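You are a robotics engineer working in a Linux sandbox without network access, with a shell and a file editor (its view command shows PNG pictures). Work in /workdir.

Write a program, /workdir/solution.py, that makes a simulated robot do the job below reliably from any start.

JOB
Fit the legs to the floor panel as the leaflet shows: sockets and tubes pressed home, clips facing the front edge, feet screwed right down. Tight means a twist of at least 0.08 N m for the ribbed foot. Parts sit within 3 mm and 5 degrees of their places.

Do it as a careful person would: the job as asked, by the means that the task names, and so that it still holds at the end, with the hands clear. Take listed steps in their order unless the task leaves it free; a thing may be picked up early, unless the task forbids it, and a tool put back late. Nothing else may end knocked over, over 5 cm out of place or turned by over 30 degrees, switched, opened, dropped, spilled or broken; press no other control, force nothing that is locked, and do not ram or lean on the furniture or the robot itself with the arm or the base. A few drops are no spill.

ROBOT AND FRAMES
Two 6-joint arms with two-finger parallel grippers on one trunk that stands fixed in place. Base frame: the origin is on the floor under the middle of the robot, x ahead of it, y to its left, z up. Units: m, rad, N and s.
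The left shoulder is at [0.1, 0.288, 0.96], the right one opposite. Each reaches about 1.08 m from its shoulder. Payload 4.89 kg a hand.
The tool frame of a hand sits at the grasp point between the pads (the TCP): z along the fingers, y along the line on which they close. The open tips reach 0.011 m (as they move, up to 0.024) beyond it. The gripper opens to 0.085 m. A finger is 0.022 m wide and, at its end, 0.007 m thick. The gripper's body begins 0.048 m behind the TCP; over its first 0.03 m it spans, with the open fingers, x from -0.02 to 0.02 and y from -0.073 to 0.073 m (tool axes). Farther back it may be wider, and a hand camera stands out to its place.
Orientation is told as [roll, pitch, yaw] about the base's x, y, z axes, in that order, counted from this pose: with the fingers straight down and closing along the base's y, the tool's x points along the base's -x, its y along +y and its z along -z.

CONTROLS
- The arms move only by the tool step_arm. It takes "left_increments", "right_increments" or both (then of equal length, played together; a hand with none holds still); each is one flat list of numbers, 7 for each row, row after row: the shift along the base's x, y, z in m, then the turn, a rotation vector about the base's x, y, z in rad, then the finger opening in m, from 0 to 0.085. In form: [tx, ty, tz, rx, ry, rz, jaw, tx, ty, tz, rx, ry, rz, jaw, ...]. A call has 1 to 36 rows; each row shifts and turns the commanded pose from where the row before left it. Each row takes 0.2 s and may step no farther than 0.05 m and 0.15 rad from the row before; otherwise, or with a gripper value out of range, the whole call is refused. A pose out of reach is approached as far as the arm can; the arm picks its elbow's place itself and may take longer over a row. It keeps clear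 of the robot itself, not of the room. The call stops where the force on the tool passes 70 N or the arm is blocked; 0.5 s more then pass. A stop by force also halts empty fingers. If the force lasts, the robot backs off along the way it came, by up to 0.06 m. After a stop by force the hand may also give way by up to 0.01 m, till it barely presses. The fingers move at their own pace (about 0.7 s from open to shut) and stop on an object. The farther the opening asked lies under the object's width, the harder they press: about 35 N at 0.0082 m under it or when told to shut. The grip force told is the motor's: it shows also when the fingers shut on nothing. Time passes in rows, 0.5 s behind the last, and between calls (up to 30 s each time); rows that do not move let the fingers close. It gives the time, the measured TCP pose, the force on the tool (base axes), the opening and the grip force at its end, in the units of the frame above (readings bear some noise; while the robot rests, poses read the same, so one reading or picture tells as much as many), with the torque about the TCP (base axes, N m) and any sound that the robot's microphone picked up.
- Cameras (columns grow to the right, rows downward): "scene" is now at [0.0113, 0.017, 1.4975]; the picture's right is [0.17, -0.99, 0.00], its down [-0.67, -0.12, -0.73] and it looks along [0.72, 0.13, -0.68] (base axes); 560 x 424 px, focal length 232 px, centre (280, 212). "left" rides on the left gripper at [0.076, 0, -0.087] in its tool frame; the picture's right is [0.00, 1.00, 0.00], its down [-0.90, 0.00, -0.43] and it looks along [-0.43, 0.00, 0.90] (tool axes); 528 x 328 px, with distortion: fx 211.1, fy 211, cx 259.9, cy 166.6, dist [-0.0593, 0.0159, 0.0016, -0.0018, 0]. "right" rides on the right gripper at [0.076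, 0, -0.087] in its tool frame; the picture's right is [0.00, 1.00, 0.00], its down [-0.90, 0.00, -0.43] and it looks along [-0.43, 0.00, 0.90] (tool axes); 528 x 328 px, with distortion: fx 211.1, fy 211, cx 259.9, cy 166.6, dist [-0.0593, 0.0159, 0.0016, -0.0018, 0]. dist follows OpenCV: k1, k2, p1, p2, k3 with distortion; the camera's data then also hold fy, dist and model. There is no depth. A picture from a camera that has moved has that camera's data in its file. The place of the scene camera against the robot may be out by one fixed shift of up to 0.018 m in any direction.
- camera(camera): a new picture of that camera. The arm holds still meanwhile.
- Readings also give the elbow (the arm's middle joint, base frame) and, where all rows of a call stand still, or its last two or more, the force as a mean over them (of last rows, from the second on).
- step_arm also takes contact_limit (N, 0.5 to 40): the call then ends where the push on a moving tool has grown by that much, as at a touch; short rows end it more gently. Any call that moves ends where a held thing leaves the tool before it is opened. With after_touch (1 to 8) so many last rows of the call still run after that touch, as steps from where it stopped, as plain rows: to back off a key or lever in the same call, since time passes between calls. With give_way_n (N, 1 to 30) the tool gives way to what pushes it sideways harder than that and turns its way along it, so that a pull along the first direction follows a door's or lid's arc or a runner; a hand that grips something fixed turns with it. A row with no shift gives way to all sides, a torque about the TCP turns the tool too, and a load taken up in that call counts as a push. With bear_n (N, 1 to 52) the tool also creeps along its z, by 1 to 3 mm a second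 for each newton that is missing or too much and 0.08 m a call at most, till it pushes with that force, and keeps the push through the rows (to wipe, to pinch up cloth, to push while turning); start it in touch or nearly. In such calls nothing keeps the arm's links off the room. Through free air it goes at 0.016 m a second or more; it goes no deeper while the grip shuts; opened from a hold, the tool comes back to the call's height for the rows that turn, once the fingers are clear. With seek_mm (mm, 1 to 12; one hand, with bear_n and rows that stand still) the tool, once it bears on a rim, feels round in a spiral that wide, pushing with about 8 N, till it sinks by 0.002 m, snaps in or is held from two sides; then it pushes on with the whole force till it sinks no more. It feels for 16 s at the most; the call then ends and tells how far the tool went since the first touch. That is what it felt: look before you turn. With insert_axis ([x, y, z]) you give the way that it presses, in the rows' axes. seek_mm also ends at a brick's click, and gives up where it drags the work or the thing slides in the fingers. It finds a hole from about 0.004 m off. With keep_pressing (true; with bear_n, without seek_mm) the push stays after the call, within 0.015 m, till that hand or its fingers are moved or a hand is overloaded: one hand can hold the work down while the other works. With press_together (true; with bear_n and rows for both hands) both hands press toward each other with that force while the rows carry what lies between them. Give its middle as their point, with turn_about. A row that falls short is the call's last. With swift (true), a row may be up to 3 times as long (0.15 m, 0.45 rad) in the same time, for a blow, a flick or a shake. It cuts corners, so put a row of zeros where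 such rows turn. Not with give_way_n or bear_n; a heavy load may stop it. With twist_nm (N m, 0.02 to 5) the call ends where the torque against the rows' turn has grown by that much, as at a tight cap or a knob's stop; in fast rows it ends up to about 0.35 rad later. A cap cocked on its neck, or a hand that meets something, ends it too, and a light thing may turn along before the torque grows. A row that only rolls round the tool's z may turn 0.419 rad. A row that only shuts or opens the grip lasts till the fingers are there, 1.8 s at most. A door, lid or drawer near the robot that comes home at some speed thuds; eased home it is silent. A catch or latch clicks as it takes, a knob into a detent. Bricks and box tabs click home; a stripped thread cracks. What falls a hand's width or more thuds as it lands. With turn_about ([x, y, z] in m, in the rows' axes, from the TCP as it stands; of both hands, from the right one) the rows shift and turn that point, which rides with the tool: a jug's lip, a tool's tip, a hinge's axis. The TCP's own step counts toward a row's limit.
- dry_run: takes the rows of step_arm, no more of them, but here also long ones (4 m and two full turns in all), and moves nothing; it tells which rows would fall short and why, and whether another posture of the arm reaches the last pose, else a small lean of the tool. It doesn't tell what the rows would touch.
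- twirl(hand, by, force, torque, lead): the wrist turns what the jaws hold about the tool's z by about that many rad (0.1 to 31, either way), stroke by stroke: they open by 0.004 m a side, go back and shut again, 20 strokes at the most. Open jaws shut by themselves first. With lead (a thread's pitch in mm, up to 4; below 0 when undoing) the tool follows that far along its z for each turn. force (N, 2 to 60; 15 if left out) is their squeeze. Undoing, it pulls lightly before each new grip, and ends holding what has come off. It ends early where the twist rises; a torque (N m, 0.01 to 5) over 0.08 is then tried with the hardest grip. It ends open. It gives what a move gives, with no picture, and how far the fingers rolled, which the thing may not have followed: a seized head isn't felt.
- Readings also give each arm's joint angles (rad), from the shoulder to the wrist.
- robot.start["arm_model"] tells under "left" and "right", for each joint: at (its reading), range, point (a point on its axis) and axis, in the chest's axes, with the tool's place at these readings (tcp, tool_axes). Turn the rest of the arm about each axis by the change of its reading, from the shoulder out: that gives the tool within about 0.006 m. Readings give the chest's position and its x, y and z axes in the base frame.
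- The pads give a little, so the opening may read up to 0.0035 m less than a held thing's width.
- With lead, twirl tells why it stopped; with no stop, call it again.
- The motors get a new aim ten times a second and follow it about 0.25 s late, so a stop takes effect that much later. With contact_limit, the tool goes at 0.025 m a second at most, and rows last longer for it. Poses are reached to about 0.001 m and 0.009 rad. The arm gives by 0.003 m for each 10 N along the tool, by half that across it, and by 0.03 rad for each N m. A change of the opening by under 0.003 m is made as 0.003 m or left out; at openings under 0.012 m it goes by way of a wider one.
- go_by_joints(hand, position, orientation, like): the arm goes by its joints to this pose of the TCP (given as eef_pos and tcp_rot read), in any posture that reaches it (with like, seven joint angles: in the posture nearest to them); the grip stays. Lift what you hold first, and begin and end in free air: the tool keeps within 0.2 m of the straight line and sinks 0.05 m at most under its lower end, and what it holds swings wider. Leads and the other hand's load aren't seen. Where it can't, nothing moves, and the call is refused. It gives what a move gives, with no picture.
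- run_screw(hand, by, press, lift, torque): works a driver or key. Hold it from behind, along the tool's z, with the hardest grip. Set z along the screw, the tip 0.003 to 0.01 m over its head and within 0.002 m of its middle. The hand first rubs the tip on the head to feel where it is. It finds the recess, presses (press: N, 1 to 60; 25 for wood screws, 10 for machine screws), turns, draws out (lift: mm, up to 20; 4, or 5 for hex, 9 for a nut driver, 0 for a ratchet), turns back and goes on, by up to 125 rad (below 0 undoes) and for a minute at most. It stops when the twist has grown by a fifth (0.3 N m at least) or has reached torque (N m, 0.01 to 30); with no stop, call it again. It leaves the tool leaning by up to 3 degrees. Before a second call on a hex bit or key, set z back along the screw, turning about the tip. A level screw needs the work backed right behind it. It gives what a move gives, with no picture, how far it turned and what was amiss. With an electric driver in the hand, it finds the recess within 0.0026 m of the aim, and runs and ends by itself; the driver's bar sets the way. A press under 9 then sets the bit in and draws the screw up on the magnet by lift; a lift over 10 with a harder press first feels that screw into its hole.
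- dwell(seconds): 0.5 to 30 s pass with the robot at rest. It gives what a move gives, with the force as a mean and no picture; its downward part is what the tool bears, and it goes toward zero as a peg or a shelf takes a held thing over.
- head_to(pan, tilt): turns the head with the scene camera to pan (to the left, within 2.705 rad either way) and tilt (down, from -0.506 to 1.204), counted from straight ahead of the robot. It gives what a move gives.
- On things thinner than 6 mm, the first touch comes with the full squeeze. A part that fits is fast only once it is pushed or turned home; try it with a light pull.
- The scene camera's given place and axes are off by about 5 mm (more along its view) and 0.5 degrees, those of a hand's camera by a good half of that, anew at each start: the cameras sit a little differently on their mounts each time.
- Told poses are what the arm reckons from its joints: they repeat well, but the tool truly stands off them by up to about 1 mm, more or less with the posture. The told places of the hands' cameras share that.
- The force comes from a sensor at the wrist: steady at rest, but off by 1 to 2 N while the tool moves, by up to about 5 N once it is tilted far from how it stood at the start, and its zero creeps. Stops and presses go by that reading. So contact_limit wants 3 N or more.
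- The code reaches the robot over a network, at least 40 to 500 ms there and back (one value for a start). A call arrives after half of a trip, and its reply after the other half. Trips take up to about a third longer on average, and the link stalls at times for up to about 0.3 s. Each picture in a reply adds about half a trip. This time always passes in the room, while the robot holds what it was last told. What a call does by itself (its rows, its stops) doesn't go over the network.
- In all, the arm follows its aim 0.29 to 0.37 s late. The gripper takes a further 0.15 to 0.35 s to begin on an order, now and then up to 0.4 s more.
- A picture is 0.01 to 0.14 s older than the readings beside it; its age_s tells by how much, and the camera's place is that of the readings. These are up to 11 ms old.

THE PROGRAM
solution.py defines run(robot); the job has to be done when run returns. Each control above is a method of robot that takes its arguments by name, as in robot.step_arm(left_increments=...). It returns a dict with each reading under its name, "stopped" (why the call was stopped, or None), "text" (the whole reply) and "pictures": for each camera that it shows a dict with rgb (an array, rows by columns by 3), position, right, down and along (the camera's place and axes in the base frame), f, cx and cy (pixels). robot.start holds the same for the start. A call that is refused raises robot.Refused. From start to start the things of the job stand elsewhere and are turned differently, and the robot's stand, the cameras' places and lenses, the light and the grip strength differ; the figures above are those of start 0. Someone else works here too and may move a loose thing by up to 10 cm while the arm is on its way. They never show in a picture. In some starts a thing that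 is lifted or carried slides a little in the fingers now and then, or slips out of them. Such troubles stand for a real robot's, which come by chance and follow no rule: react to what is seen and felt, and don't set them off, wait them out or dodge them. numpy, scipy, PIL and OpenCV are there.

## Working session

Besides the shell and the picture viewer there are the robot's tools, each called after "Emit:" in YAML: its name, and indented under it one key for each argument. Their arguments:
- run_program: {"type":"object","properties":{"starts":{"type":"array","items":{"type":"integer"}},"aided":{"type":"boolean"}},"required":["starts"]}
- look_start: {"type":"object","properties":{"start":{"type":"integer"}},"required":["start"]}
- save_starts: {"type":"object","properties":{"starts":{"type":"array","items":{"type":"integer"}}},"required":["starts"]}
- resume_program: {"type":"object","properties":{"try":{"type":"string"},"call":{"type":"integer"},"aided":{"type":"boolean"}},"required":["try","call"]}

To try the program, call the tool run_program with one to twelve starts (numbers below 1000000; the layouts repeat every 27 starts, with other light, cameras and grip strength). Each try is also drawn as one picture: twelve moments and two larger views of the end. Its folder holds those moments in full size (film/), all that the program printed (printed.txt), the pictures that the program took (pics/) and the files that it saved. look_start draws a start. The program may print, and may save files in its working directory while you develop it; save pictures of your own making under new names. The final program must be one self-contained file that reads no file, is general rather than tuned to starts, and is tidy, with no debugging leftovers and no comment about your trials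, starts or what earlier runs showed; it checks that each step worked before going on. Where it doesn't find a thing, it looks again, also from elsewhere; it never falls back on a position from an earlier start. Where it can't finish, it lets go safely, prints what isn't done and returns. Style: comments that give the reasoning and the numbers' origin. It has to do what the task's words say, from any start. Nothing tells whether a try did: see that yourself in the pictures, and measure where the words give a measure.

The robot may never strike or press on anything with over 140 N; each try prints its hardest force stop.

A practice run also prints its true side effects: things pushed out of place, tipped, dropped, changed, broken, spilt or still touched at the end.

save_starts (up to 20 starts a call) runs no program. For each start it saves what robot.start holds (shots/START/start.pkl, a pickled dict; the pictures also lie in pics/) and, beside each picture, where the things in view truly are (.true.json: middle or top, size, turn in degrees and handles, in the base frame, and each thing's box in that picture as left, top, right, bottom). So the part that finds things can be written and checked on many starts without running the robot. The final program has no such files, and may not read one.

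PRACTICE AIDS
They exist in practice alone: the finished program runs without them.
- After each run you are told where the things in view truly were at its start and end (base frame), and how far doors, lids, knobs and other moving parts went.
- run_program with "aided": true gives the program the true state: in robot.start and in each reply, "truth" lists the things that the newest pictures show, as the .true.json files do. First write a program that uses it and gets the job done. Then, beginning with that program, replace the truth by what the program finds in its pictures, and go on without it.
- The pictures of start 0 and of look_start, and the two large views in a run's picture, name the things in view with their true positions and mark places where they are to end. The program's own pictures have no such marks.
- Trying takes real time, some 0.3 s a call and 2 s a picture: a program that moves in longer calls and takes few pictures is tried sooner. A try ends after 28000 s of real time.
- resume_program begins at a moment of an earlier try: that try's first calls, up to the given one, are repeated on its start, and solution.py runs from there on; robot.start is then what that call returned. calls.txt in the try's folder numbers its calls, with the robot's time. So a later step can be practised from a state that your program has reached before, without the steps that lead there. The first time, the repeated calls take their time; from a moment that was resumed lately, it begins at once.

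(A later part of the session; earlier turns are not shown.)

```bash
cd /workdir && ls && wc -l src/* && cat mk.sh && cat src/10_parts.py
```

```text
aided1.py
bench_vis.py
body.py
cases.py
dg.py
dg.sh
ed.py
fake.py
geo.py
lg.sh
lib0.py
mk.sh
mk_aided.sh
mk_exp.sh
mont.py
old
pics
py
runs
shots
solution.py
src
start0
truths.py
vb.py
vt.py
  223 src/10_parts.py
  258 src/20_arm.py
  409 src/30_vision.py
  260 src/40_bench.py
  532 src/50_job.py
   87 src/90_debug.py
    1 src/exp_cfg.py
   36 src/exp_drop.py
 1806 total
cd /workdir && cat src/10_parts.py src/20_arm.py src/30_vision.py src/40_bench.py src/50_job.py src/90_debug.py $(for e in "$@"; do echo src/$e.py; done) > solution.py && python3 -c "import solution"
"""Fit four legs to the floor panel: sockets, then tubes, then two clips, then feet.

All lengths are in metres and all angles in radians.
"""
import re
from collections import namedtuple
from functools import lru_cache
from itertools import permutations, product

import cv2
import numpy as np
from scipy.optimize import least_squares
from scipy.spatial.transform import Rotation

UP = np.array([0.0, 0.0, 1.0])
DEG = np.pi / 180
UPRIGHT = 6 * DEG


class Trouble(Exception):
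    """A step did not come out as it should."""


def wrap(angle):
    return (angle + np.pi) % (2 * np.pi) - np.pi


def unit(v):
    return v / np.linalg.norm(v, axis=-1, keepdims=True)


def level(heading):
    """The level unit vector with this heading."""
    return np.array([np.cos(heading), np.sin(heading), 0.0])


def heading_of(v):
    return np.arctan2(v[1], v[0])


def turn(vector):
    return Rotation.from_rotvec(vector).as_matrix()


def gap_xy(a, b):
    return np.hypot(a[0] - b[0], a[1] - b[1])


# ---------------------------------------------------------------- the kit

# A part's frame has its origin in the middle of its upper rim and z along its axis.
#   steps: (radius, lower z, upper z) of its round sections, the gripped one first
#   bore:  radius of the opening in its upper end
#   pinch: how far under the rim the pads take it
#   stock: height of the rim over the panel's face while it waits on the board
#   home:  that height once it is fitted
#   mouth: height of the opening (or tube end) that its lower end has to find
Kind = namedtuple("Kind", "name black steps bore pinch stock home mouth")
SOCKET = Kind("socket", True, ((0.021, -0.022, 0), (0.029, -0.026, -0.022), (0.00675, -0.037, -0.026)),
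              0.0173, 0.0085, 0.020, 0.026, 0.0)
TUBE = Kind("tube", True, ((0.016, -0.105, 0),), 0.013, 0.019, 0.087, 0.109, 0.026)
CLIP = Kind("clip", False, ((0.0208, -0.018, 0),), 0.0166, -0.0035, 0.0, 0.044, 0.109)
FOOT = Kind("foot", False, ((0.027, -0.012, 0), (0.018, -0.026, -0.012), (0.0115, -0.048, -0.026)),
            0.0267, 0.007, 0.032, 0.135, 0.109)
KINDS = (SOCKET, TUBE, CLIP, FOOT)
PLATE = np.array([[0.031, -0.022, -0.018], [0.035, 0.022, 0.010]])  # box on a clip's +x side
NECK = np.array([[0.019, -0.007, -0.018], [0.031, 0.007, 0.0]])     # joins the plate to the ring
BAND = 0.011            # how far under a tube's upper rim its grey band lies
PITCH = 0.004           # the foot's thread: four turns from the first bite to right down
THREAD = 4 * PITCH

# How else each kind can come to rest on level ground: (roll, pitch) in degrees, from its shape.
RESTS = {SOCKET: ((0, 0), (0, 26), (0, 110), (0, 180)), TUBE: ((0, 0), (0, 90)),
         FOOT: ((0, 0), (0, 67), (0, 180)), CLIP: ((0, 0), (0, 90), (0, 191), (90, 0), (-90, 0))}

# The panel's frame has its origin in the middle of its face, with the front edge toward -x.
PANEL = np.array([[-0.115, -0.182, -0.018], [0.115, 0.182, 0.0]])
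HOLES = np.array([[0.07, -0.135, 0], [0.07, 0.135, 0], [-0.07, -0.135, 0], [-0.07, 0.135, 0]])
HOLE_RADIUS = 0.0075
HOLE = Kind("hole", True, ((HOLE_RADIUS, 0, 0),), 0, 0, 0, 0, 0)
BOARD = np.array([[-0.150, -0.42, -0.030], [0.140, 0.42, -0.018]])  # what the kit lies on


def box_distance(points, box):
    out = np.maximum(box[0] - points, points - box[1])
    return np.linalg.norm(np.maximum(out, 0), axis=-1) + np.minimum(out.max(axis=-1), 0)


def round_distance(points, radius, low, high):
    across = np.hypot(points[..., 0], points[..., 1]) - radius
    along = np.maximum(low - points[..., 2], points[..., 2] - high)
    return (np.hypot(np.maximum(across, 0), np.maximum(along, 0))
            + np.minimum(np.maximum(across, along), 0))


@lru_cache(maxsize=200)
def ring(radius, z, count):
    a = np.arange(count) * 2 * np.pi / count
    return np.stack([radius * np.cos(a), radius * np.sin(a), np.full(count, float(z))], axis=1)


class Body:
    """A rigid thing with an origin and axes (columns) in the base frame."""

    def __init__(self, origin, axes=None):
        self.origin = np.array(origin, float)
        self.axes = np.eye(3) if axes is None else axes

    def to_base(self, points):
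        return self.origin + np.asarray(points) @ self.axes.T

    def to_own(self, points):
        return (np.asarray(points) - self.origin) @ self.axes

    @property
    def heading(self):
        return heading_of(self.axes[:, 0])

    @property
    def tilt(self):
        return np.arccos(np.clip(self.axes[2, 2], -1, 1))

    @property
    def upright(self):
        return self.tilt < UPRIGHT

    @property
    def inverted(self):
        return self.tilt > np.pi - UPRIGHT


class Part(Body):
    def __init__(self, kind, origin, axes=None):
        super().__init__(origin, axes)
        self.kind = kind

    @property
    def length(self):
        return -self.kind.steps[-1][1]

    @property
    def lower_end(self):
        return self.to_base([0, 0, -self.length])

    @property
    def middle(self):
        return self.to_base([0, 0, -self.length / 2])

    @property
    def across(self):
        """The line on which the jaws close: clear of a standing clip's plate, and otherwise across the
        plane in which the part has tipped, so that a change of lean stands it up."""
        return self.axes[:, 1] if self.upright or self.inverted else unit(np.cross(UP, self.axes[:, 2]))

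    def tilt_toward(self, heading):
        """How far its top has been tipped toward this heading, by the way that is best to go back."""
        tipped = np.arctan2(self.axes[:, 2] @ level(heading), self.axes[2, 2])
        if self.kind is CLIP and self.tilt > 130 * DEG:     # the way that brings its plate under it
            return np.pi * np.sign(-self.axes[:, 0] @ level(heading)) + wrap(tipped - np.pi)
        return np.pi if self.inverted else tipped

    def grips(self):
        """The points at which the pads can take it, the one for fitting it first, and its width there."""
        radius, points = self.kind.steps[0][0], [[0, 0, -self.kind.pinch]]
        if self.kind is CLIP and not self.upright:  # its plate may come between the pads as well
            reach = (self.skin() - self.origin) @ self.across
            return self.to_base(points) + self.across * (reach.min() + reach.max()) / 2, np.ptp(reach)
        if self.kind is SOCKET and self.tilt > np.pi / 2:   # its flange overhangs its cup
            radius, low, high = SOCKET.steps[1]
            points = [[0, 0, (low + high) / 2]]
        if self.kind is TUBE and not self.upright:
            points += [[0, 0, -share * self.length] for share in (0.06, 0.3, 0.4, 0.5, 0.6, 0.7, 0.82, 0.94)]
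        return self.to_base(points), 2 * radius

    def distance(self, points):
        own = self.to_own(points)
        gaps = [round_distance(own, *step) for step in self.kind.steps]
        if self.kind is CLIP:
            gaps.append(box_distance(own, PLATE))
        return np.min(gaps, axis=0)

    def moved(self, shift, rotation=(0, 0, 0)):
        """A copy, shifted and turned about its middle."""
        matrix = turn(rotation)
        return Part(self.kind, self.middle + shift + matrix @ (self.origin - self.middle), matrix @ self.axes)

    def carried(self, start, end):
        """Where it is once the body that holds it has gone from start to end."""
        return Part(self.kind, end.to_base(start.to_own(self.origin)), end.axes @ start.axes.T @ self.axes)

    def overlaps(self, other):
        apart = np.linalg.norm(self.middle - other.middle)
        return apart < 0.02 or apart < 0.11 and other.distance(self.skin()).min() < -0.004

    def frame(self):
        """Level axes with x toward its heading, or toward where its top points if it has fallen."""
        return turn(UP * (self.heading if self.upright else heading_of(self.axes[:, 2])))

    def freedom(self):
        """How far it may be off, along and about those axes, from a guess at how it stands or lies."""
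        if self.upright:
            return [0.004, 0.004, 0.0004, 0, 0, 0.15 * (self.kind is CLIP)]
        return [0.005, 0.005, 0.004, 0.15, 0.1, 0.15]

    def pieces(self):
        """The corners of the convex pieces that show of it; upright, its lowest step is in a hole."""
        steps = self.kind.steps
        shown = steps[:1 + (self.kind is SOCKET)] if self.upright else steps
        pieces = [np.concatenate([ring(radius, low, 32), ring(radius, high, 32)]) for radius, low, high in shown]
        if self.kind is CLIP:
            pieces += [box_corners(PLATE), box_corners(NECK)]
        return [self.to_base(piece) for piece in pieces]

    def skin(self):
        """Points on its surface, in the base frame."""
        points = [ring(radius, z, 12) for radius, low, high in self.kind.steps
                  for z in np.linspace(low, high, 2 + int((high - low) / 0.025))]
        if self.kind is CLIP:
            points.append([[PLATE[1, 0], y, z] for y in (PLATE[0, 1], 0, PLATE[1, 1]) for z in PLATE[:, 2]])
        return self.to_base(np.concatenate(points))


BASE = Body(np.zeros(3))
```

```bash
cd /workdir && cat src/20_arm.py
```

```text
# ---------------------------------------------------------------- the arms

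FINGERS_DOWN = np.diag([-1.0, 1.0, -1.0])
PINCH = 0.012       # the pads take a part this far beyond the TCP, half way to the fingertips
REACH_SPARE = 0.013  # keeps the elbow bent by 20 degrees or more, where it still tracks well
WRIST_RADIUS = 0.06  # the wrist's housings, round the middles of their joints
ROLL_RANGE = 2.85   # of the last joint's 3.05
LEFT_THE_TOOL = "the held thing left the tool"


class Pose(namedtuple("Pose", "point heading lean")):
    """A hand's pose: where its pinch point is, its heading, and how far its fingers lean forward.

    The lean is about the line on which the jaws close, so the pads always stand upright and a
    leaning hand can hold an upright part. It is what gives the reach for the far places.
    """

    @property
    def axes(self):
        return Rotation.from_euler("xyz", [0, -self.lean, self.heading]).as_matrix() @ FINGERS_DOWN

    @property
    def tool(self):
        axes = self.axes
        return Body(self.point - PINCH * axes[:, 2], axes)

    def shifted(self, shift):
        return self._replace(point=self.point + shift)

    def at_height(self, z):
        return self.shifted(UP * (z - self.point[2]))

    def toward(self, other, share):
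        return Pose(*(a + share * (b - a) for a, b in zip(self, other)))


def tip_reach(jaw):
    """How far the fingertips stand beyond the TCP: they swing back as they open."""
    return np.interp(jaw, [0.032, 0.042, 0.054, 0.085], [0.024, 0.0228, 0.0206, 0.011])


def tips_at(point, heading, lean, jaw):
    """The pose that has the lowest edges of the fingertips on either side of the point."""
    pose = Pose(np.zeros(3), heading, lean)
    return pose.shifted(point - pose.tool.to_base([0.011 * np.sign(lean), 0, tip_reach(jaw)]))


def hand_skin(jaw):
    """Points on the outside of the fingers, the gripper and its camera, in the tool frame."""
    half, tip = jaw / 2, tip_reach(jaw)
    corners = [(0.011, half, tip), (0.011, half + 0.007, tip), (0.011, half + 0.0075, tip - 0.006),
               (0.011, half + 0.008, tip - 0.012), (0.011, half + 0.012, tip - 0.025),
               (0.011, half + 0.020, tip - 0.037), (0.014, half + 0.029, tip - 0.050)]
    corners += [(0.02, y, z) for y in (0, 0.025, 0.05, 0.073) for z in (-0.048, -0.078)]
    points = [(i * x, j * y, z) for x, y, z in corners for i in (-1, 0, 1) for j in (-1, 1)]
    points += [(x, y, z) for x, z in ((0.056, -0.094), (0.076, -0.085), (0.098, -0.074), (0.108, -0.1))
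               for y in (-0.025, 0, 0.025)]
    return np.concatenate([points, ring(0.042, -0.09, 10), ring(0.045, -0.13, 10)])


class Arm:
    def __init__(self, robot, side):
        self.robot, self.side = robot, side
        self.reading = robot.start
        self.jaw = min(self.opening, 0.085)
        self.sounds = []
        self.load = None    # the held part, in the tool frame
        self.width = 0.0    # of that part, between the pads
        self.jaw_middle = []    # where along the tool's y the camera has seen held parts
        self.source = None  # the pose in which it was taken, and the part as it then stood
        self.mount, self.tint = np.zeros(6), np.zeros(3)    # the camera's errors of place and of colour

        model = robot.start["arm_model"][side]
        point, axis = np.array(model["point"]), np.array(model["axis"])
        self.base = np.array(robot.start["chest position"]) + point[0]
        self.span = sum(np.linalg.norm(np.cross(point[j] - point[i], axis[1])) for i, j in ((1, 3), (3, 4)))
        wrist = point[5] + axis[5] * ((point[6] - point[5]) @ axis[5])
        self.wrist_aside = (wrist - point[0]) @ axis[1]
        self.wrist_ahead = np.linalg.norm(wrist - point[5])
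        self.hand_length = np.linalg.norm(model["tcp"] - wrist)

    # ---- readings

    @property
    def opening(self):
        return self.reading[self.side + "_opening"]

    @property
    def force(self):
        return np.array(self.reading[self.side + "_force"])

    @property
    def twist(self):
        return self.reading[self.side + "_moment"][2]

    @property
    def tool(self):
        axes = Rotation.from_euler("xyz", self.reading[self.side + "_tcp_rot"]).as_matrix() @ FINGERS_DOWN
        return Body(self.reading[self.side + "_eef_pos"], axes)

    @property
    def pose(self):
        tool = self.tool
        _, pitch, yaw = self.reading[self.side + "_tcp_rot"]
        bearing = self.bearing(tool)
        return Pose(tool.to_base([0, 0, PINCH]), bearing + wrap(yaw - bearing), -pitch)

    def look(self):
        picture = self.robot.camera(camera=self.side)["pictures"][self.side]
        return View(picture, self.tool, self.opening, self.mount, self.tint)

    def held(self, pose=None):
        """The held part in the base frame, now or with the hand at that pose."""
        return self.load.carried(BASE, self.tool if pose is None else pose.tool)

    def lower_end_at(self, pose, point):
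        """That pose, shifted so that the lower end of the held part is at the point."""
        return pose.shifted(point - self.held(pose).lower_end)

    def hold(self, part):
        self.load = part.carried(self.tool, BASE)

    # ---- reach

    def bearing(self, tool):
        """The heading of the plane in which the arm's two long links swing."""
        wrist = tool.to_base([0, 0, -self.hand_length]) - self.base
        return heading_of(wrist) - np.arcsin(self.wrist_aside / max(np.hypot(*wrist[:2]), 0.2))

    def joints(self, pose):
        """The middles of the three wrist joints, from the hand back to the forearm's end."""
        tool = pose.tool
        left = level(self.bearing(tool) + np.pi / 2)
        last = tool.to_base([0, 0, -self.hand_length])
        middle = last - self.wrist_ahead * unit(np.cross(tool.axes[:, 2], left))
        return np.array([last, middle, middle - self.wrist_aside * left])

    def spine(self, pose):
        """Points along the wrist and under the forearm, which rises from there to the elbow."""
        joints = self.joints(pose)
        back = unit(self.base - joints[2])
        return np.vstack([joints, (joints[1:] + joints[:-1]) / 2, joints[2] + np.outer([0.07, 0.14, 0.21], back)])

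    def reaches(self, pose, spare=REACH_SPARE):
        return (np.linalg.norm(self.joints(pose)[2] - self.base) < self.span - spare
                and abs(pose.heading - self.bearing(pose.tool)) < ROLL_RANGE)

    def within_reach(self, pose):
        """The pose, drawn in toward the arm's base as far as need be."""
        for _ in range(80):
            if self.reaches(pose, spare=0.006):
                break
            pose = pose.shifted(-0.004 * level(self.outward(pose.point)))
        return pose

    def outward(self, point):
        """The heading in which a lean gives the most reach at this point."""
        return heading_of(point - self.base)

    # ---- moves

    def run_rows(self, rows, **options):
        """Play the rows. Returns why they were stopped, or None."""
        for first in range(0, len(rows), 36):
            flat = [float(v) for row in rows[first:first + 36] for v in row]
            self.reading = self.robot.step_arm(**{self.side + "_increments": flat}, **options)
            self.jaw = flat[-1]
            self.sounds += re.findall("snap|pop", str(self.reading.get("heard")))
            stop = self.reading["stopped"]
            if self.load is not None and (self.opening < self.width - 0.005 or LEFT_THE_TOOL in str(stop)):
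                kind, self.load = self.load.kind, None
                raise Trouble("the %s slipped out of the fingers" % kind.name)
            if stop:
                return stop
        return None

    def rows_through(self, poses, jaw=None, step=0.04, swing=0.13):
        jaw = self.jaw if jaw is None else jaw
        rows, start, last = [], self.pose, self.tool
        for goal in poses:
            count = int(max(np.linalg.norm(goal.point - start.point) / step,
                            np.hypot(goal.heading - start.heading, goal.lean - start.lean) / swing)) + 1
            for i in range(count):
                tool = start.toward(goal, (i + 1) / count).tool
                rows.append([*(tool.origin - last.origin),
                             *Rotation.from_matrix(tool.axes @ last.axes.T).as_rotvec(), jaw])
                last = tool
            start = goal
        return rows

    def go(self, *poses, jaw=None, step=0.04, within=0.002):
        """Move through free air, and make sure of having arrived."""
        miss = np.inf
        for _ in range(4):
            stop = self.run_rows(self.rows_through(poses, jaw, step))
            if stop and LEFT_THE_TOOL in stop:  # also said when empty fingertips lift off what they pressed
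                continue
            if stop:
                raise Trouble("the %s arm was stopped: %s" % (self.side, stop))
            poses = poses[-1:]
            miss = np.linalg.norm(self.pose.point - poses[0].point)
            if miss < within:
                return
        if miss > 0.003:
            raise Trouble("the %s arm fell %.0f mm short" % (self.side, 1000 * miss))

    def feel_to(self, pose, limit=4.0):
        """Move slowly to the pose, or to the first touch. Returns whether it touched."""
        free = self.force
        for _ in range(4):
            stop = self.run_rows(self.rows_through([pose], step=0.004), contact_limit=limit)
            if not stop:
                return False
            if "as much as was asked" not in stop:
                raise Trouble("the %s arm was stopped: %s" % (self.side, stop))
            # The sensor is off by up to 2 N in motion, so only a push that lasts at rest is a touch.
            if np.linalg.norm(self.force - free) > 1.5:
                break
        return True

    def set_jaws(self, jaw):
        self.run_rows([[0] * 6 + [jaw]])

    def take(self, part):
        self.set_jaws(0)
        self.width = self.opening
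        # The pads give by up to 3.5 mm, and a clip may roll till they are on its ring.
        if not 2 * part.kind.steps[0][0] - 0.0035 < self.width < part.grips()[1] + 0.0035:
            raise Trouble("the jaws missed the %s" % part.kind.name)
        self.hold(part)
        self.source = self.pose, part

    def let_go(self):
        self.load = None
        self.set_jaws(min(self.opening + 0.013, 0.085))

    def nudge(self, shift):
        """Shift the commanded pose, then rest for three rows, which gives the force as a mean."""
        self.run_rows([[*shift, 0, 0, 0, self.jaw]] + [[0] * 6 + [self.jaw]] * 3)

    def weigh(self):
        """The force sensor's zero in the present pose."""
        self.nudge(np.zeros(3))
        return self.force

    def bear(self, push, zero):
        """Bring the force on the tool toward a push straight down with no side load.

        The arm gives by 0.3 mm a newton along the tool and half that across it; the fingers add
        about half as much again. Returns the shift that was commanded.
        """
        axes = self.tool.axes
        give = axes @ np.diag([0.0002, 0.0002, 0.00045]) @ axes.T
        shift = give @ (self.force - zero - push * UP)
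        self.nudge(shift)
        return shift
```

```bash
cd /workdir && cat src/40_bench.py
```

```text
# ---------------------------------------------------------------- the bench, and room to move on it

COUNTS = {SOCKET: 4, FOOT: 4, TUBE: 4, CLIP: 2}     # the plainest to see come first
LEANS = DEG * np.array([0, 6, 10, 14, 18, 22, 26, 30])
LOW_LEANS = DEG * np.arange(-65, 36, 5)     # at ground level; beyond them the palm or the camera touches down
CLEAR = 0.012       # kept between the moving hand and anything else
# What the waiting parts stand in or on, as boxes from their rims: two racks and a peg.
STANDS = {SOCKET: np.array([[-0.026, -0.048, -0.038], [0.026, 0.048, -0.026]]),
          FOOT: np.array([[-0.026, -0.048, -0.05], [0.026, 0.048, -0.026]]),
          TUBE: np.array([[-0.012, -0.012, -0.105], [0.012, 0.012, -0.09]])}
# How far over its home a part is let go. The palm meets the tube's end before a clip is quite down.
# A foot is let go short of its thread, which would pull a gripped one sideways.
LET_GO = {SOCKET: 0.0, TUBE: 0.0, CLIP: 0.0095, FOOT: THREAD + 0.002}
# The tilts (degrees) at which a part can be set down on its way back to upright.
STAGES = {SOCKET: (26, 110), TUBE: (0, 90), CLIP: (0, 100), FOOT: (67, 90)}

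# How a part is to be carried: taken with this opening and put down, as `laid` if not yet in its place.
Plan = namedtuple("Plan", "cost arm jaw take put laid")


def cheapest(plans):
    return min((plan for plan in plans if np.isfinite(plan.cost)), key=lambda plan: plan.cost, default=None)


def grip_headings(arm, part):
    """The headings in which the hand can grip the part, each with a cost."""
    if part.kind is not CLIP and (part.upright or part.inverted):
        return [(arm.outward(part.origin) + aside, 0) for aside in DEG * np.arange(-90, 91, 10)]
    askews = DEG * np.arange(-30, 31, 10) if part.upright else [0]
    return [(heading_of(part.across) + half * np.pi + askew, 0.5 * abs(askew))
            for half in np.arange(-2.5, 3) for askew in askews]


class Leg:
    def __init__(self, hole):
        self.hole = hole
        self.name = "%s %s" % ("front" if hole[0] < 0 else "rear", "left" if hole[1] > 0 else "right")
        self.kinds = KINDS if hole[0] < 0 else (SOCKET, TUBE, FOOT)
        self.done = 0               # how many of them have been fitted and checked
        self.parts = {}             # those that are on it, by kind
        self.offset = np.zeros(3)   # where the working hand last found it, against the panel's fit
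        self.sounds = []            # the snaps and pops since its last push fit was set in

    @property
    def snapped(self):
        return self.sounds[-1:] == ["snap"]


class Bench:
    """What is where, and how a hand can get at it."""

    def __init__(self, panel):
        self.panel = panel
        self.legs = [Leg(hole) for hole in HOLES]
        self.loose = []
        self.boxes = [BOARD, PANEL]     # in the panel's frame

    def seat(self, leg, height):
        return self.panel.to_base(leg.hole + UP * height) + leg.offset

    def height(self, leg, point):
        return point[2] - self.seat(leg, 0)[2]

    def parts(self, but=()):
        fitted = [part for leg in self.legs for part in leg.parts.values()]
        return [part for part in self.loose + fitted if part not in but]

    def missing(self, kind):
        return COUNTS[kind] - sum(part.kind is kind for part in self.parts())

    # ---- where parts may be

    def add_stands(self):
        """Note the stands under the waiting parts. The kit is the same on both sides of the panel."""
        for part in self.loose:
            if part.kind in STANDS and part.upright:
                x, y, z = self.panel.to_own(part.origin)
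                self.boxes += [STANDS[part.kind] + [x, side * y, z] for side in (-1, 1)]

    def ground(self, xy):
        """The height of the bench, or of what stands on it, at these places in the panel's frame."""
        z = np.full(len(xy), BOARD[0, 2])
        for low, high in sorted(self.boxes, key=lambda box: box[1, 2]):
            z[((xy > low[:2]) & (xy < high[:2])).all(axis=1)] = high[2]
        return z

    def layouts(self, kind, fallen):
        """The ways in which a part may wait on the board or lie about, each with its possible origins."""
        # The leaflet, which has pictures of the parts, stands just behind the board.
        low, high = BOARD[:, :2] + ([[-0.1, -0.18], [0.02, 0.18]] if fallen else [[-0.01], [0.01]])
        xy = np.stack(np.meshgrid(*(np.arange(a, b, 0.003) for a, b in zip(low, high))), axis=-1).reshape(-1, 2)
        layouts = []
        for roll, pitch in RESTS[kind] if fallen else [(0, 0)]:
            headings = 360 if kind is CLIP or pitch % 90 else 180 if pitch == 90 else 1
            for heading in range(0, headings, 15):
                axes = Rotation.from_euler("xyz", [roll, pitch, heading], degrees=True).as_matrix()
                template = Part(kind, np.zeros(3), axes)
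                z = np.full(len(xy), kind.stock)
                if fallen:
                    z = self.ground(xy + template.middle[:2]) - template.skin()[:, 2].min()
                layouts.append((template, self.panel.to_base(np.column_stack([xy, z]))))
        return layouts

    def resting(self, part):
        """Whether the part could lie as it is seen: neither inside the bench nor in the air."""
        return self.clearance(part.middle[None]) > -0.002 and self.clearance(part.skin()) < 0.008

    def find_on_leg(self, views, kind, leg):
        """The part of this kind that sits best on the leg, pressed or screwed home or not yet, and its score."""
        heights = kind.home + np.arange(0, {FOOT: THREAD, CLIP: 0}.get(kind, 0.004) + 0.001, 0.002)
        headings = DEG * np.arange(0, 360 if kind is CLIP else 1, 5)
        others = self.parts(leg.parts.values())
        if kind is TUBE:    # black on black, its lower end does not show against the socket
            others.append(Part(SOCKET, self.seat(leg, SOCKET.home)))
        if kind is CLIP:    # it shows past the foot and the tube's upper end
            upper = TUBE._replace(steps=((TUBE.steps[0][0], CLIP.home - TUBE.home, 0),))
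            others += [Part(upper, self.seat(leg, TUBE.home))] + [p for p in leg.parts.values() if p.kind is FOOT]
        guess = max((Part(kind, self.seat(leg, height), turn(UP * heading))
                     for height, heading in product(heights, headings)), key=lambda part: score(views, part, others))
        part = refine(views, guess, [0.0015, 0.0015, 0.0005, 0, 0, 0.1 * (kind is CLIP)], others=others)
        return part, score(views, part, others)

    # ---- room for the hand

    def clearance(self, points, but=()):
        own = self.panel.to_own(points)
        low, high = np.transpose(self.boxes, (1, 0, 2))
        gaps = [own[:, 2].min() - BOARD[0, 2], box_distance(own[:, None], (low, high)).min()]
        return min(gaps + [part.distance(points).min() for part in self.parts(but)])

    def room(self, arm, poses, skin, but=()):
        """The least gap that the hand (or these points of it) and the wrist keep in these poses."""
        hand = np.concatenate([pose.tool.to_base(skin) for pose in poses])
        wrist = np.concatenate([arm.spine(pose) for pose in poses])
        return min(self.clearance(hand, but), self.clearance(wrist) - WRIST_RADIUS)

    def route(self, arm, goal, jaw):
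        """Up, across and down, at the lowest height at which the hand and its load pass everything."""
        start, skin = arm.pose, hand_skin(max(jaw, arm.opening) if arm.load is None else arm.opening)
        if arm.load is not None:
            skin = np.concatenate([skin, arm.load.skin()])
        if (gap_xy(start.point, goal.point) < 0.01
                and np.hypot(start.heading - goal.heading, start.lean - goal.lean) < 0.1):
            return [goal]
        for z in max(start.point[2], goal.point[2]) + np.arange(0, 0.25, 0.01):
            a, b = start.at_height(z), goal.at_height(z)
            way = [arm.within_reach(a.toward(b, share)) for share in np.linspace(0, 1, 25)]
            if self.room(arm, way, skin) > CLEAR:
                break
        return way[::2] + [goal]

    def cost(self, arm, pose, rise, jaw, but, least=0.003):
        """The cost of coming down to this pose from so far above; inf without the reach or the least room."""
        if not (arm.reaches(pose) and arm.reaches(pose.shifted(UP * rise), spare=0.007)):
            return np.inf
        # The fingertips may come closer to the ground than the rest of the hand to anything.
        skin = hand_skin(jaw)
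        points = pose.tool.to_base(skin)
        room = min(self.room(arm, [pose], skin[points[:, 2] > pose.point[2] - 0.003], but),
                   self.clearance(points + UP * 0.003, but) + 0.003)
        if room < least:
            return np.inf
        return (100 * max(0.0, CLEAR - room) + 0.1 * abs(pose.heading - arm.bearing(pose.tool))
                + 3 * max(0.0, abs(pose.lean) - 0.6))

    def stance_over(self, arms, leg, height, jaw):
        """An arm, and a pose in which its empty hand can work on the top of the leg."""
        point = self.seat(leg, height)
        for lean, arm in product(LEANS, sorted(arms, key=lambda arm: gap_xy(point, arm.base))):
            poses = [Pose(point, arm.outward(point) + aside, lean) for aside in DEG * np.arange(-90, 91, 10)]
            costs = [self.cost(arm, pose, 0.03, jaw, leg.parts.values()) for pose in poses]
            if np.isfinite(min(costs)):
                return arm, poses[np.argmin(costs)]
        raise Trouble("no hand can get at the %s leg" % leg.name)

    def stance_beside(self, arms, leg):
        """An arm, a pose in which it grips the tube between the clip and the foot, and one to start from."""
        point, skin, best = self.seat(leg, 0.078), hand_skin(0.046), (0.003, None)
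        for arm, lean, aside in product(arms, DEG * np.array([55, 50, 60]), DEG * np.arange(-110, 111, 10)):
            grip = Pose(point, arm.outward(point) + aside, lean)
            back = grip.shifted(-0.06 * level(grip.heading))
            way = [grip, grip.toward(back, 0.5)] + [back.shifted(UP * z) for z in (0, 0.03, 0.06, 0.09)]
            if all(arm.reaches(pose) for pose in way):
                merit = min(self.room(arm, way, skin, [leg.parts[TUBE]]), 0.01) - 0.001 * abs(aside)
                best = max(best, (merit, (arm, grip, back)), key=lambda option: option[0])
        if best[1] is None:
            raise Trouble("no hand can get at the %s tube from the side" % leg.name)
        return best[1]

    # ---- planning to carry a part

    def takes(self, arm, part, lean, fitting):
        """The ways to take the part with this lean or, for fitting it, to have this lean once it is upright."""
        (points, width), floor = part.grips(), part.skin()[:, 2].min()
        palm = hand_skin(width)[hand_skin(width)[:, 2] < -0.04]
        # How much wider than the part the jaws open, how much higher they take it, and the cost of that.
        # A part that is hemmed in can still be moved into the open with the very tips.
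        ways = [(0.012 if part.kind is CLIP else 0.02, 0, 0), (0.008, 0, 0.5)]
        ways += [] if fitting or part.upright else [(0.006, 0.005, 1)]
        for point, (heading, askew) in product(points[:1] if fitting else points, grip_headings(arm, part)):
            low = Pose(point, heading, lean - fitting * part.tilt_toward(heading))
            if not arm.reaches(low) or part.distance(low.tool.to_base(palm)).min() < 0.004:
                continue
            for wider, higher, awkward in ways:
                lowest = tips_at(UP * (floor + 0.002), heading, low.lean, width)
                pose = low.at_height(max(point[2] + higher, lowest.point[2]))
                cost = self.cost(arm, pose, 0.05, width + wider, [part], 0.003 if fitting else 0.001)
                if np.isfinite(cost):
                    yield Plan(cost + askew + awkward + gap_xy(point, arm.base), arm, width + wider, pose, None, None)
                    break

    def plan_fitting(self, arms, part, leg):
        """The best way to take the part straight to its place, or None."""
        kind, best = part.kind, None
        target = self.seat(leg, kind.home + LET_GO[kind] - kind.pinch)
        over = kind.mouth + part.length + 0.015 - kind.home - LET_GO[kind]
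        but = [part, *leg.parts.values()]
        if part.tilt > (UPRIGHT if kind is CLIP else 95 * DEG):
            return None
        # At more than 14 degrees the fingertips would meet a socket's flange.
        for lean, arm in product(LEANS[:4] if kind is SOCKET else LEANS, arms):
            if best and best.cost < 4 * lean + gap_xy(part.origin, arm.base):
                continue
            takes = sorted(self.takes(arm, part, lean, True), key=lambda plan: plan.cost)
            for plan in takes if kind is CLIP else takes[:1]:
                headings = arm.outward(target) + DEG * np.arange(-90, 91, 10)
                if kind is CLIP:
                    headings = (plan.take.heading + wrap(self.panel.heading + np.pi - part.heading)
                                + 2 * np.pi * np.arange(-1, 2))
                puts = [Pose(target, heading, lean) for heading in headings]
                best = cheapest([best] * bool(best) + [
                    plan._replace(put=put, cost=plan.cost + 4 * lean + self.cost(arm, put, over, plan.jaw, but))
                    for put in puts])
        return best

    def plan_turning(self, arms, part):
        """The best way to lay the part on the panel's middle: as upright as can be, its top toward the robot."""
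        spots = self.panel.to_base([[0, 0, 0.001], [-0.04, 0.06, 0.001], [-0.04, -0.06, 0.001]])
        spot = max(spots, key=lambda spot: min(self.clearance(spot[None] + UP * 0.05, [part]), 0.045))
        takes = []
        for arm, lean in product(arms, LOW_LEANS):
            takes += sorted(self.takes(arm, part, lean, False), key=lambda plan: plan.cost)[:3]
        # Where it cannot be turned from the place it lies in, it is at first only moved.
        for tilt in [tilt for tilt in DEG * np.array(STAGES[part.kind]) if tilt < part.tilt + 0.35] + [None]:
            options = []
            for plan, aside in product(takes, DEG * np.arange(-160, 161, 20)):
                tipped = part.tilt_toward(plan.take.heading)
                back = 0 if tilt is None else tipped - np.sign(tipped) * tilt
                put = Pose(spot, plan.arm.outward(spot) + aside, plan.take.lean + back)
                if LOW_LEANS[0] <= put.lean <= LOW_LEANS[-1]:
                    laid = part.carried(plan.take.tool, put.tool)
                    shift = spot - np.append(laid.middle[:2], laid.skin()[:, 2].min())
                    cost = (plan.cost + self.cost(plan.arm, put.shifted(shift), 0.05, plan.jaw, [part])
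                            + 2 * laid.axes[:, 2] @ self.panel.axes[:, 0])
                    options.append(plan._replace(cost=cost, put=put.shifted(shift), laid=laid.moved(shift)))
            if cheapest(options):
                return cheapest(options)
        raise Trouble("no hand can get at the %s where it lies" % part.kind.name)
```

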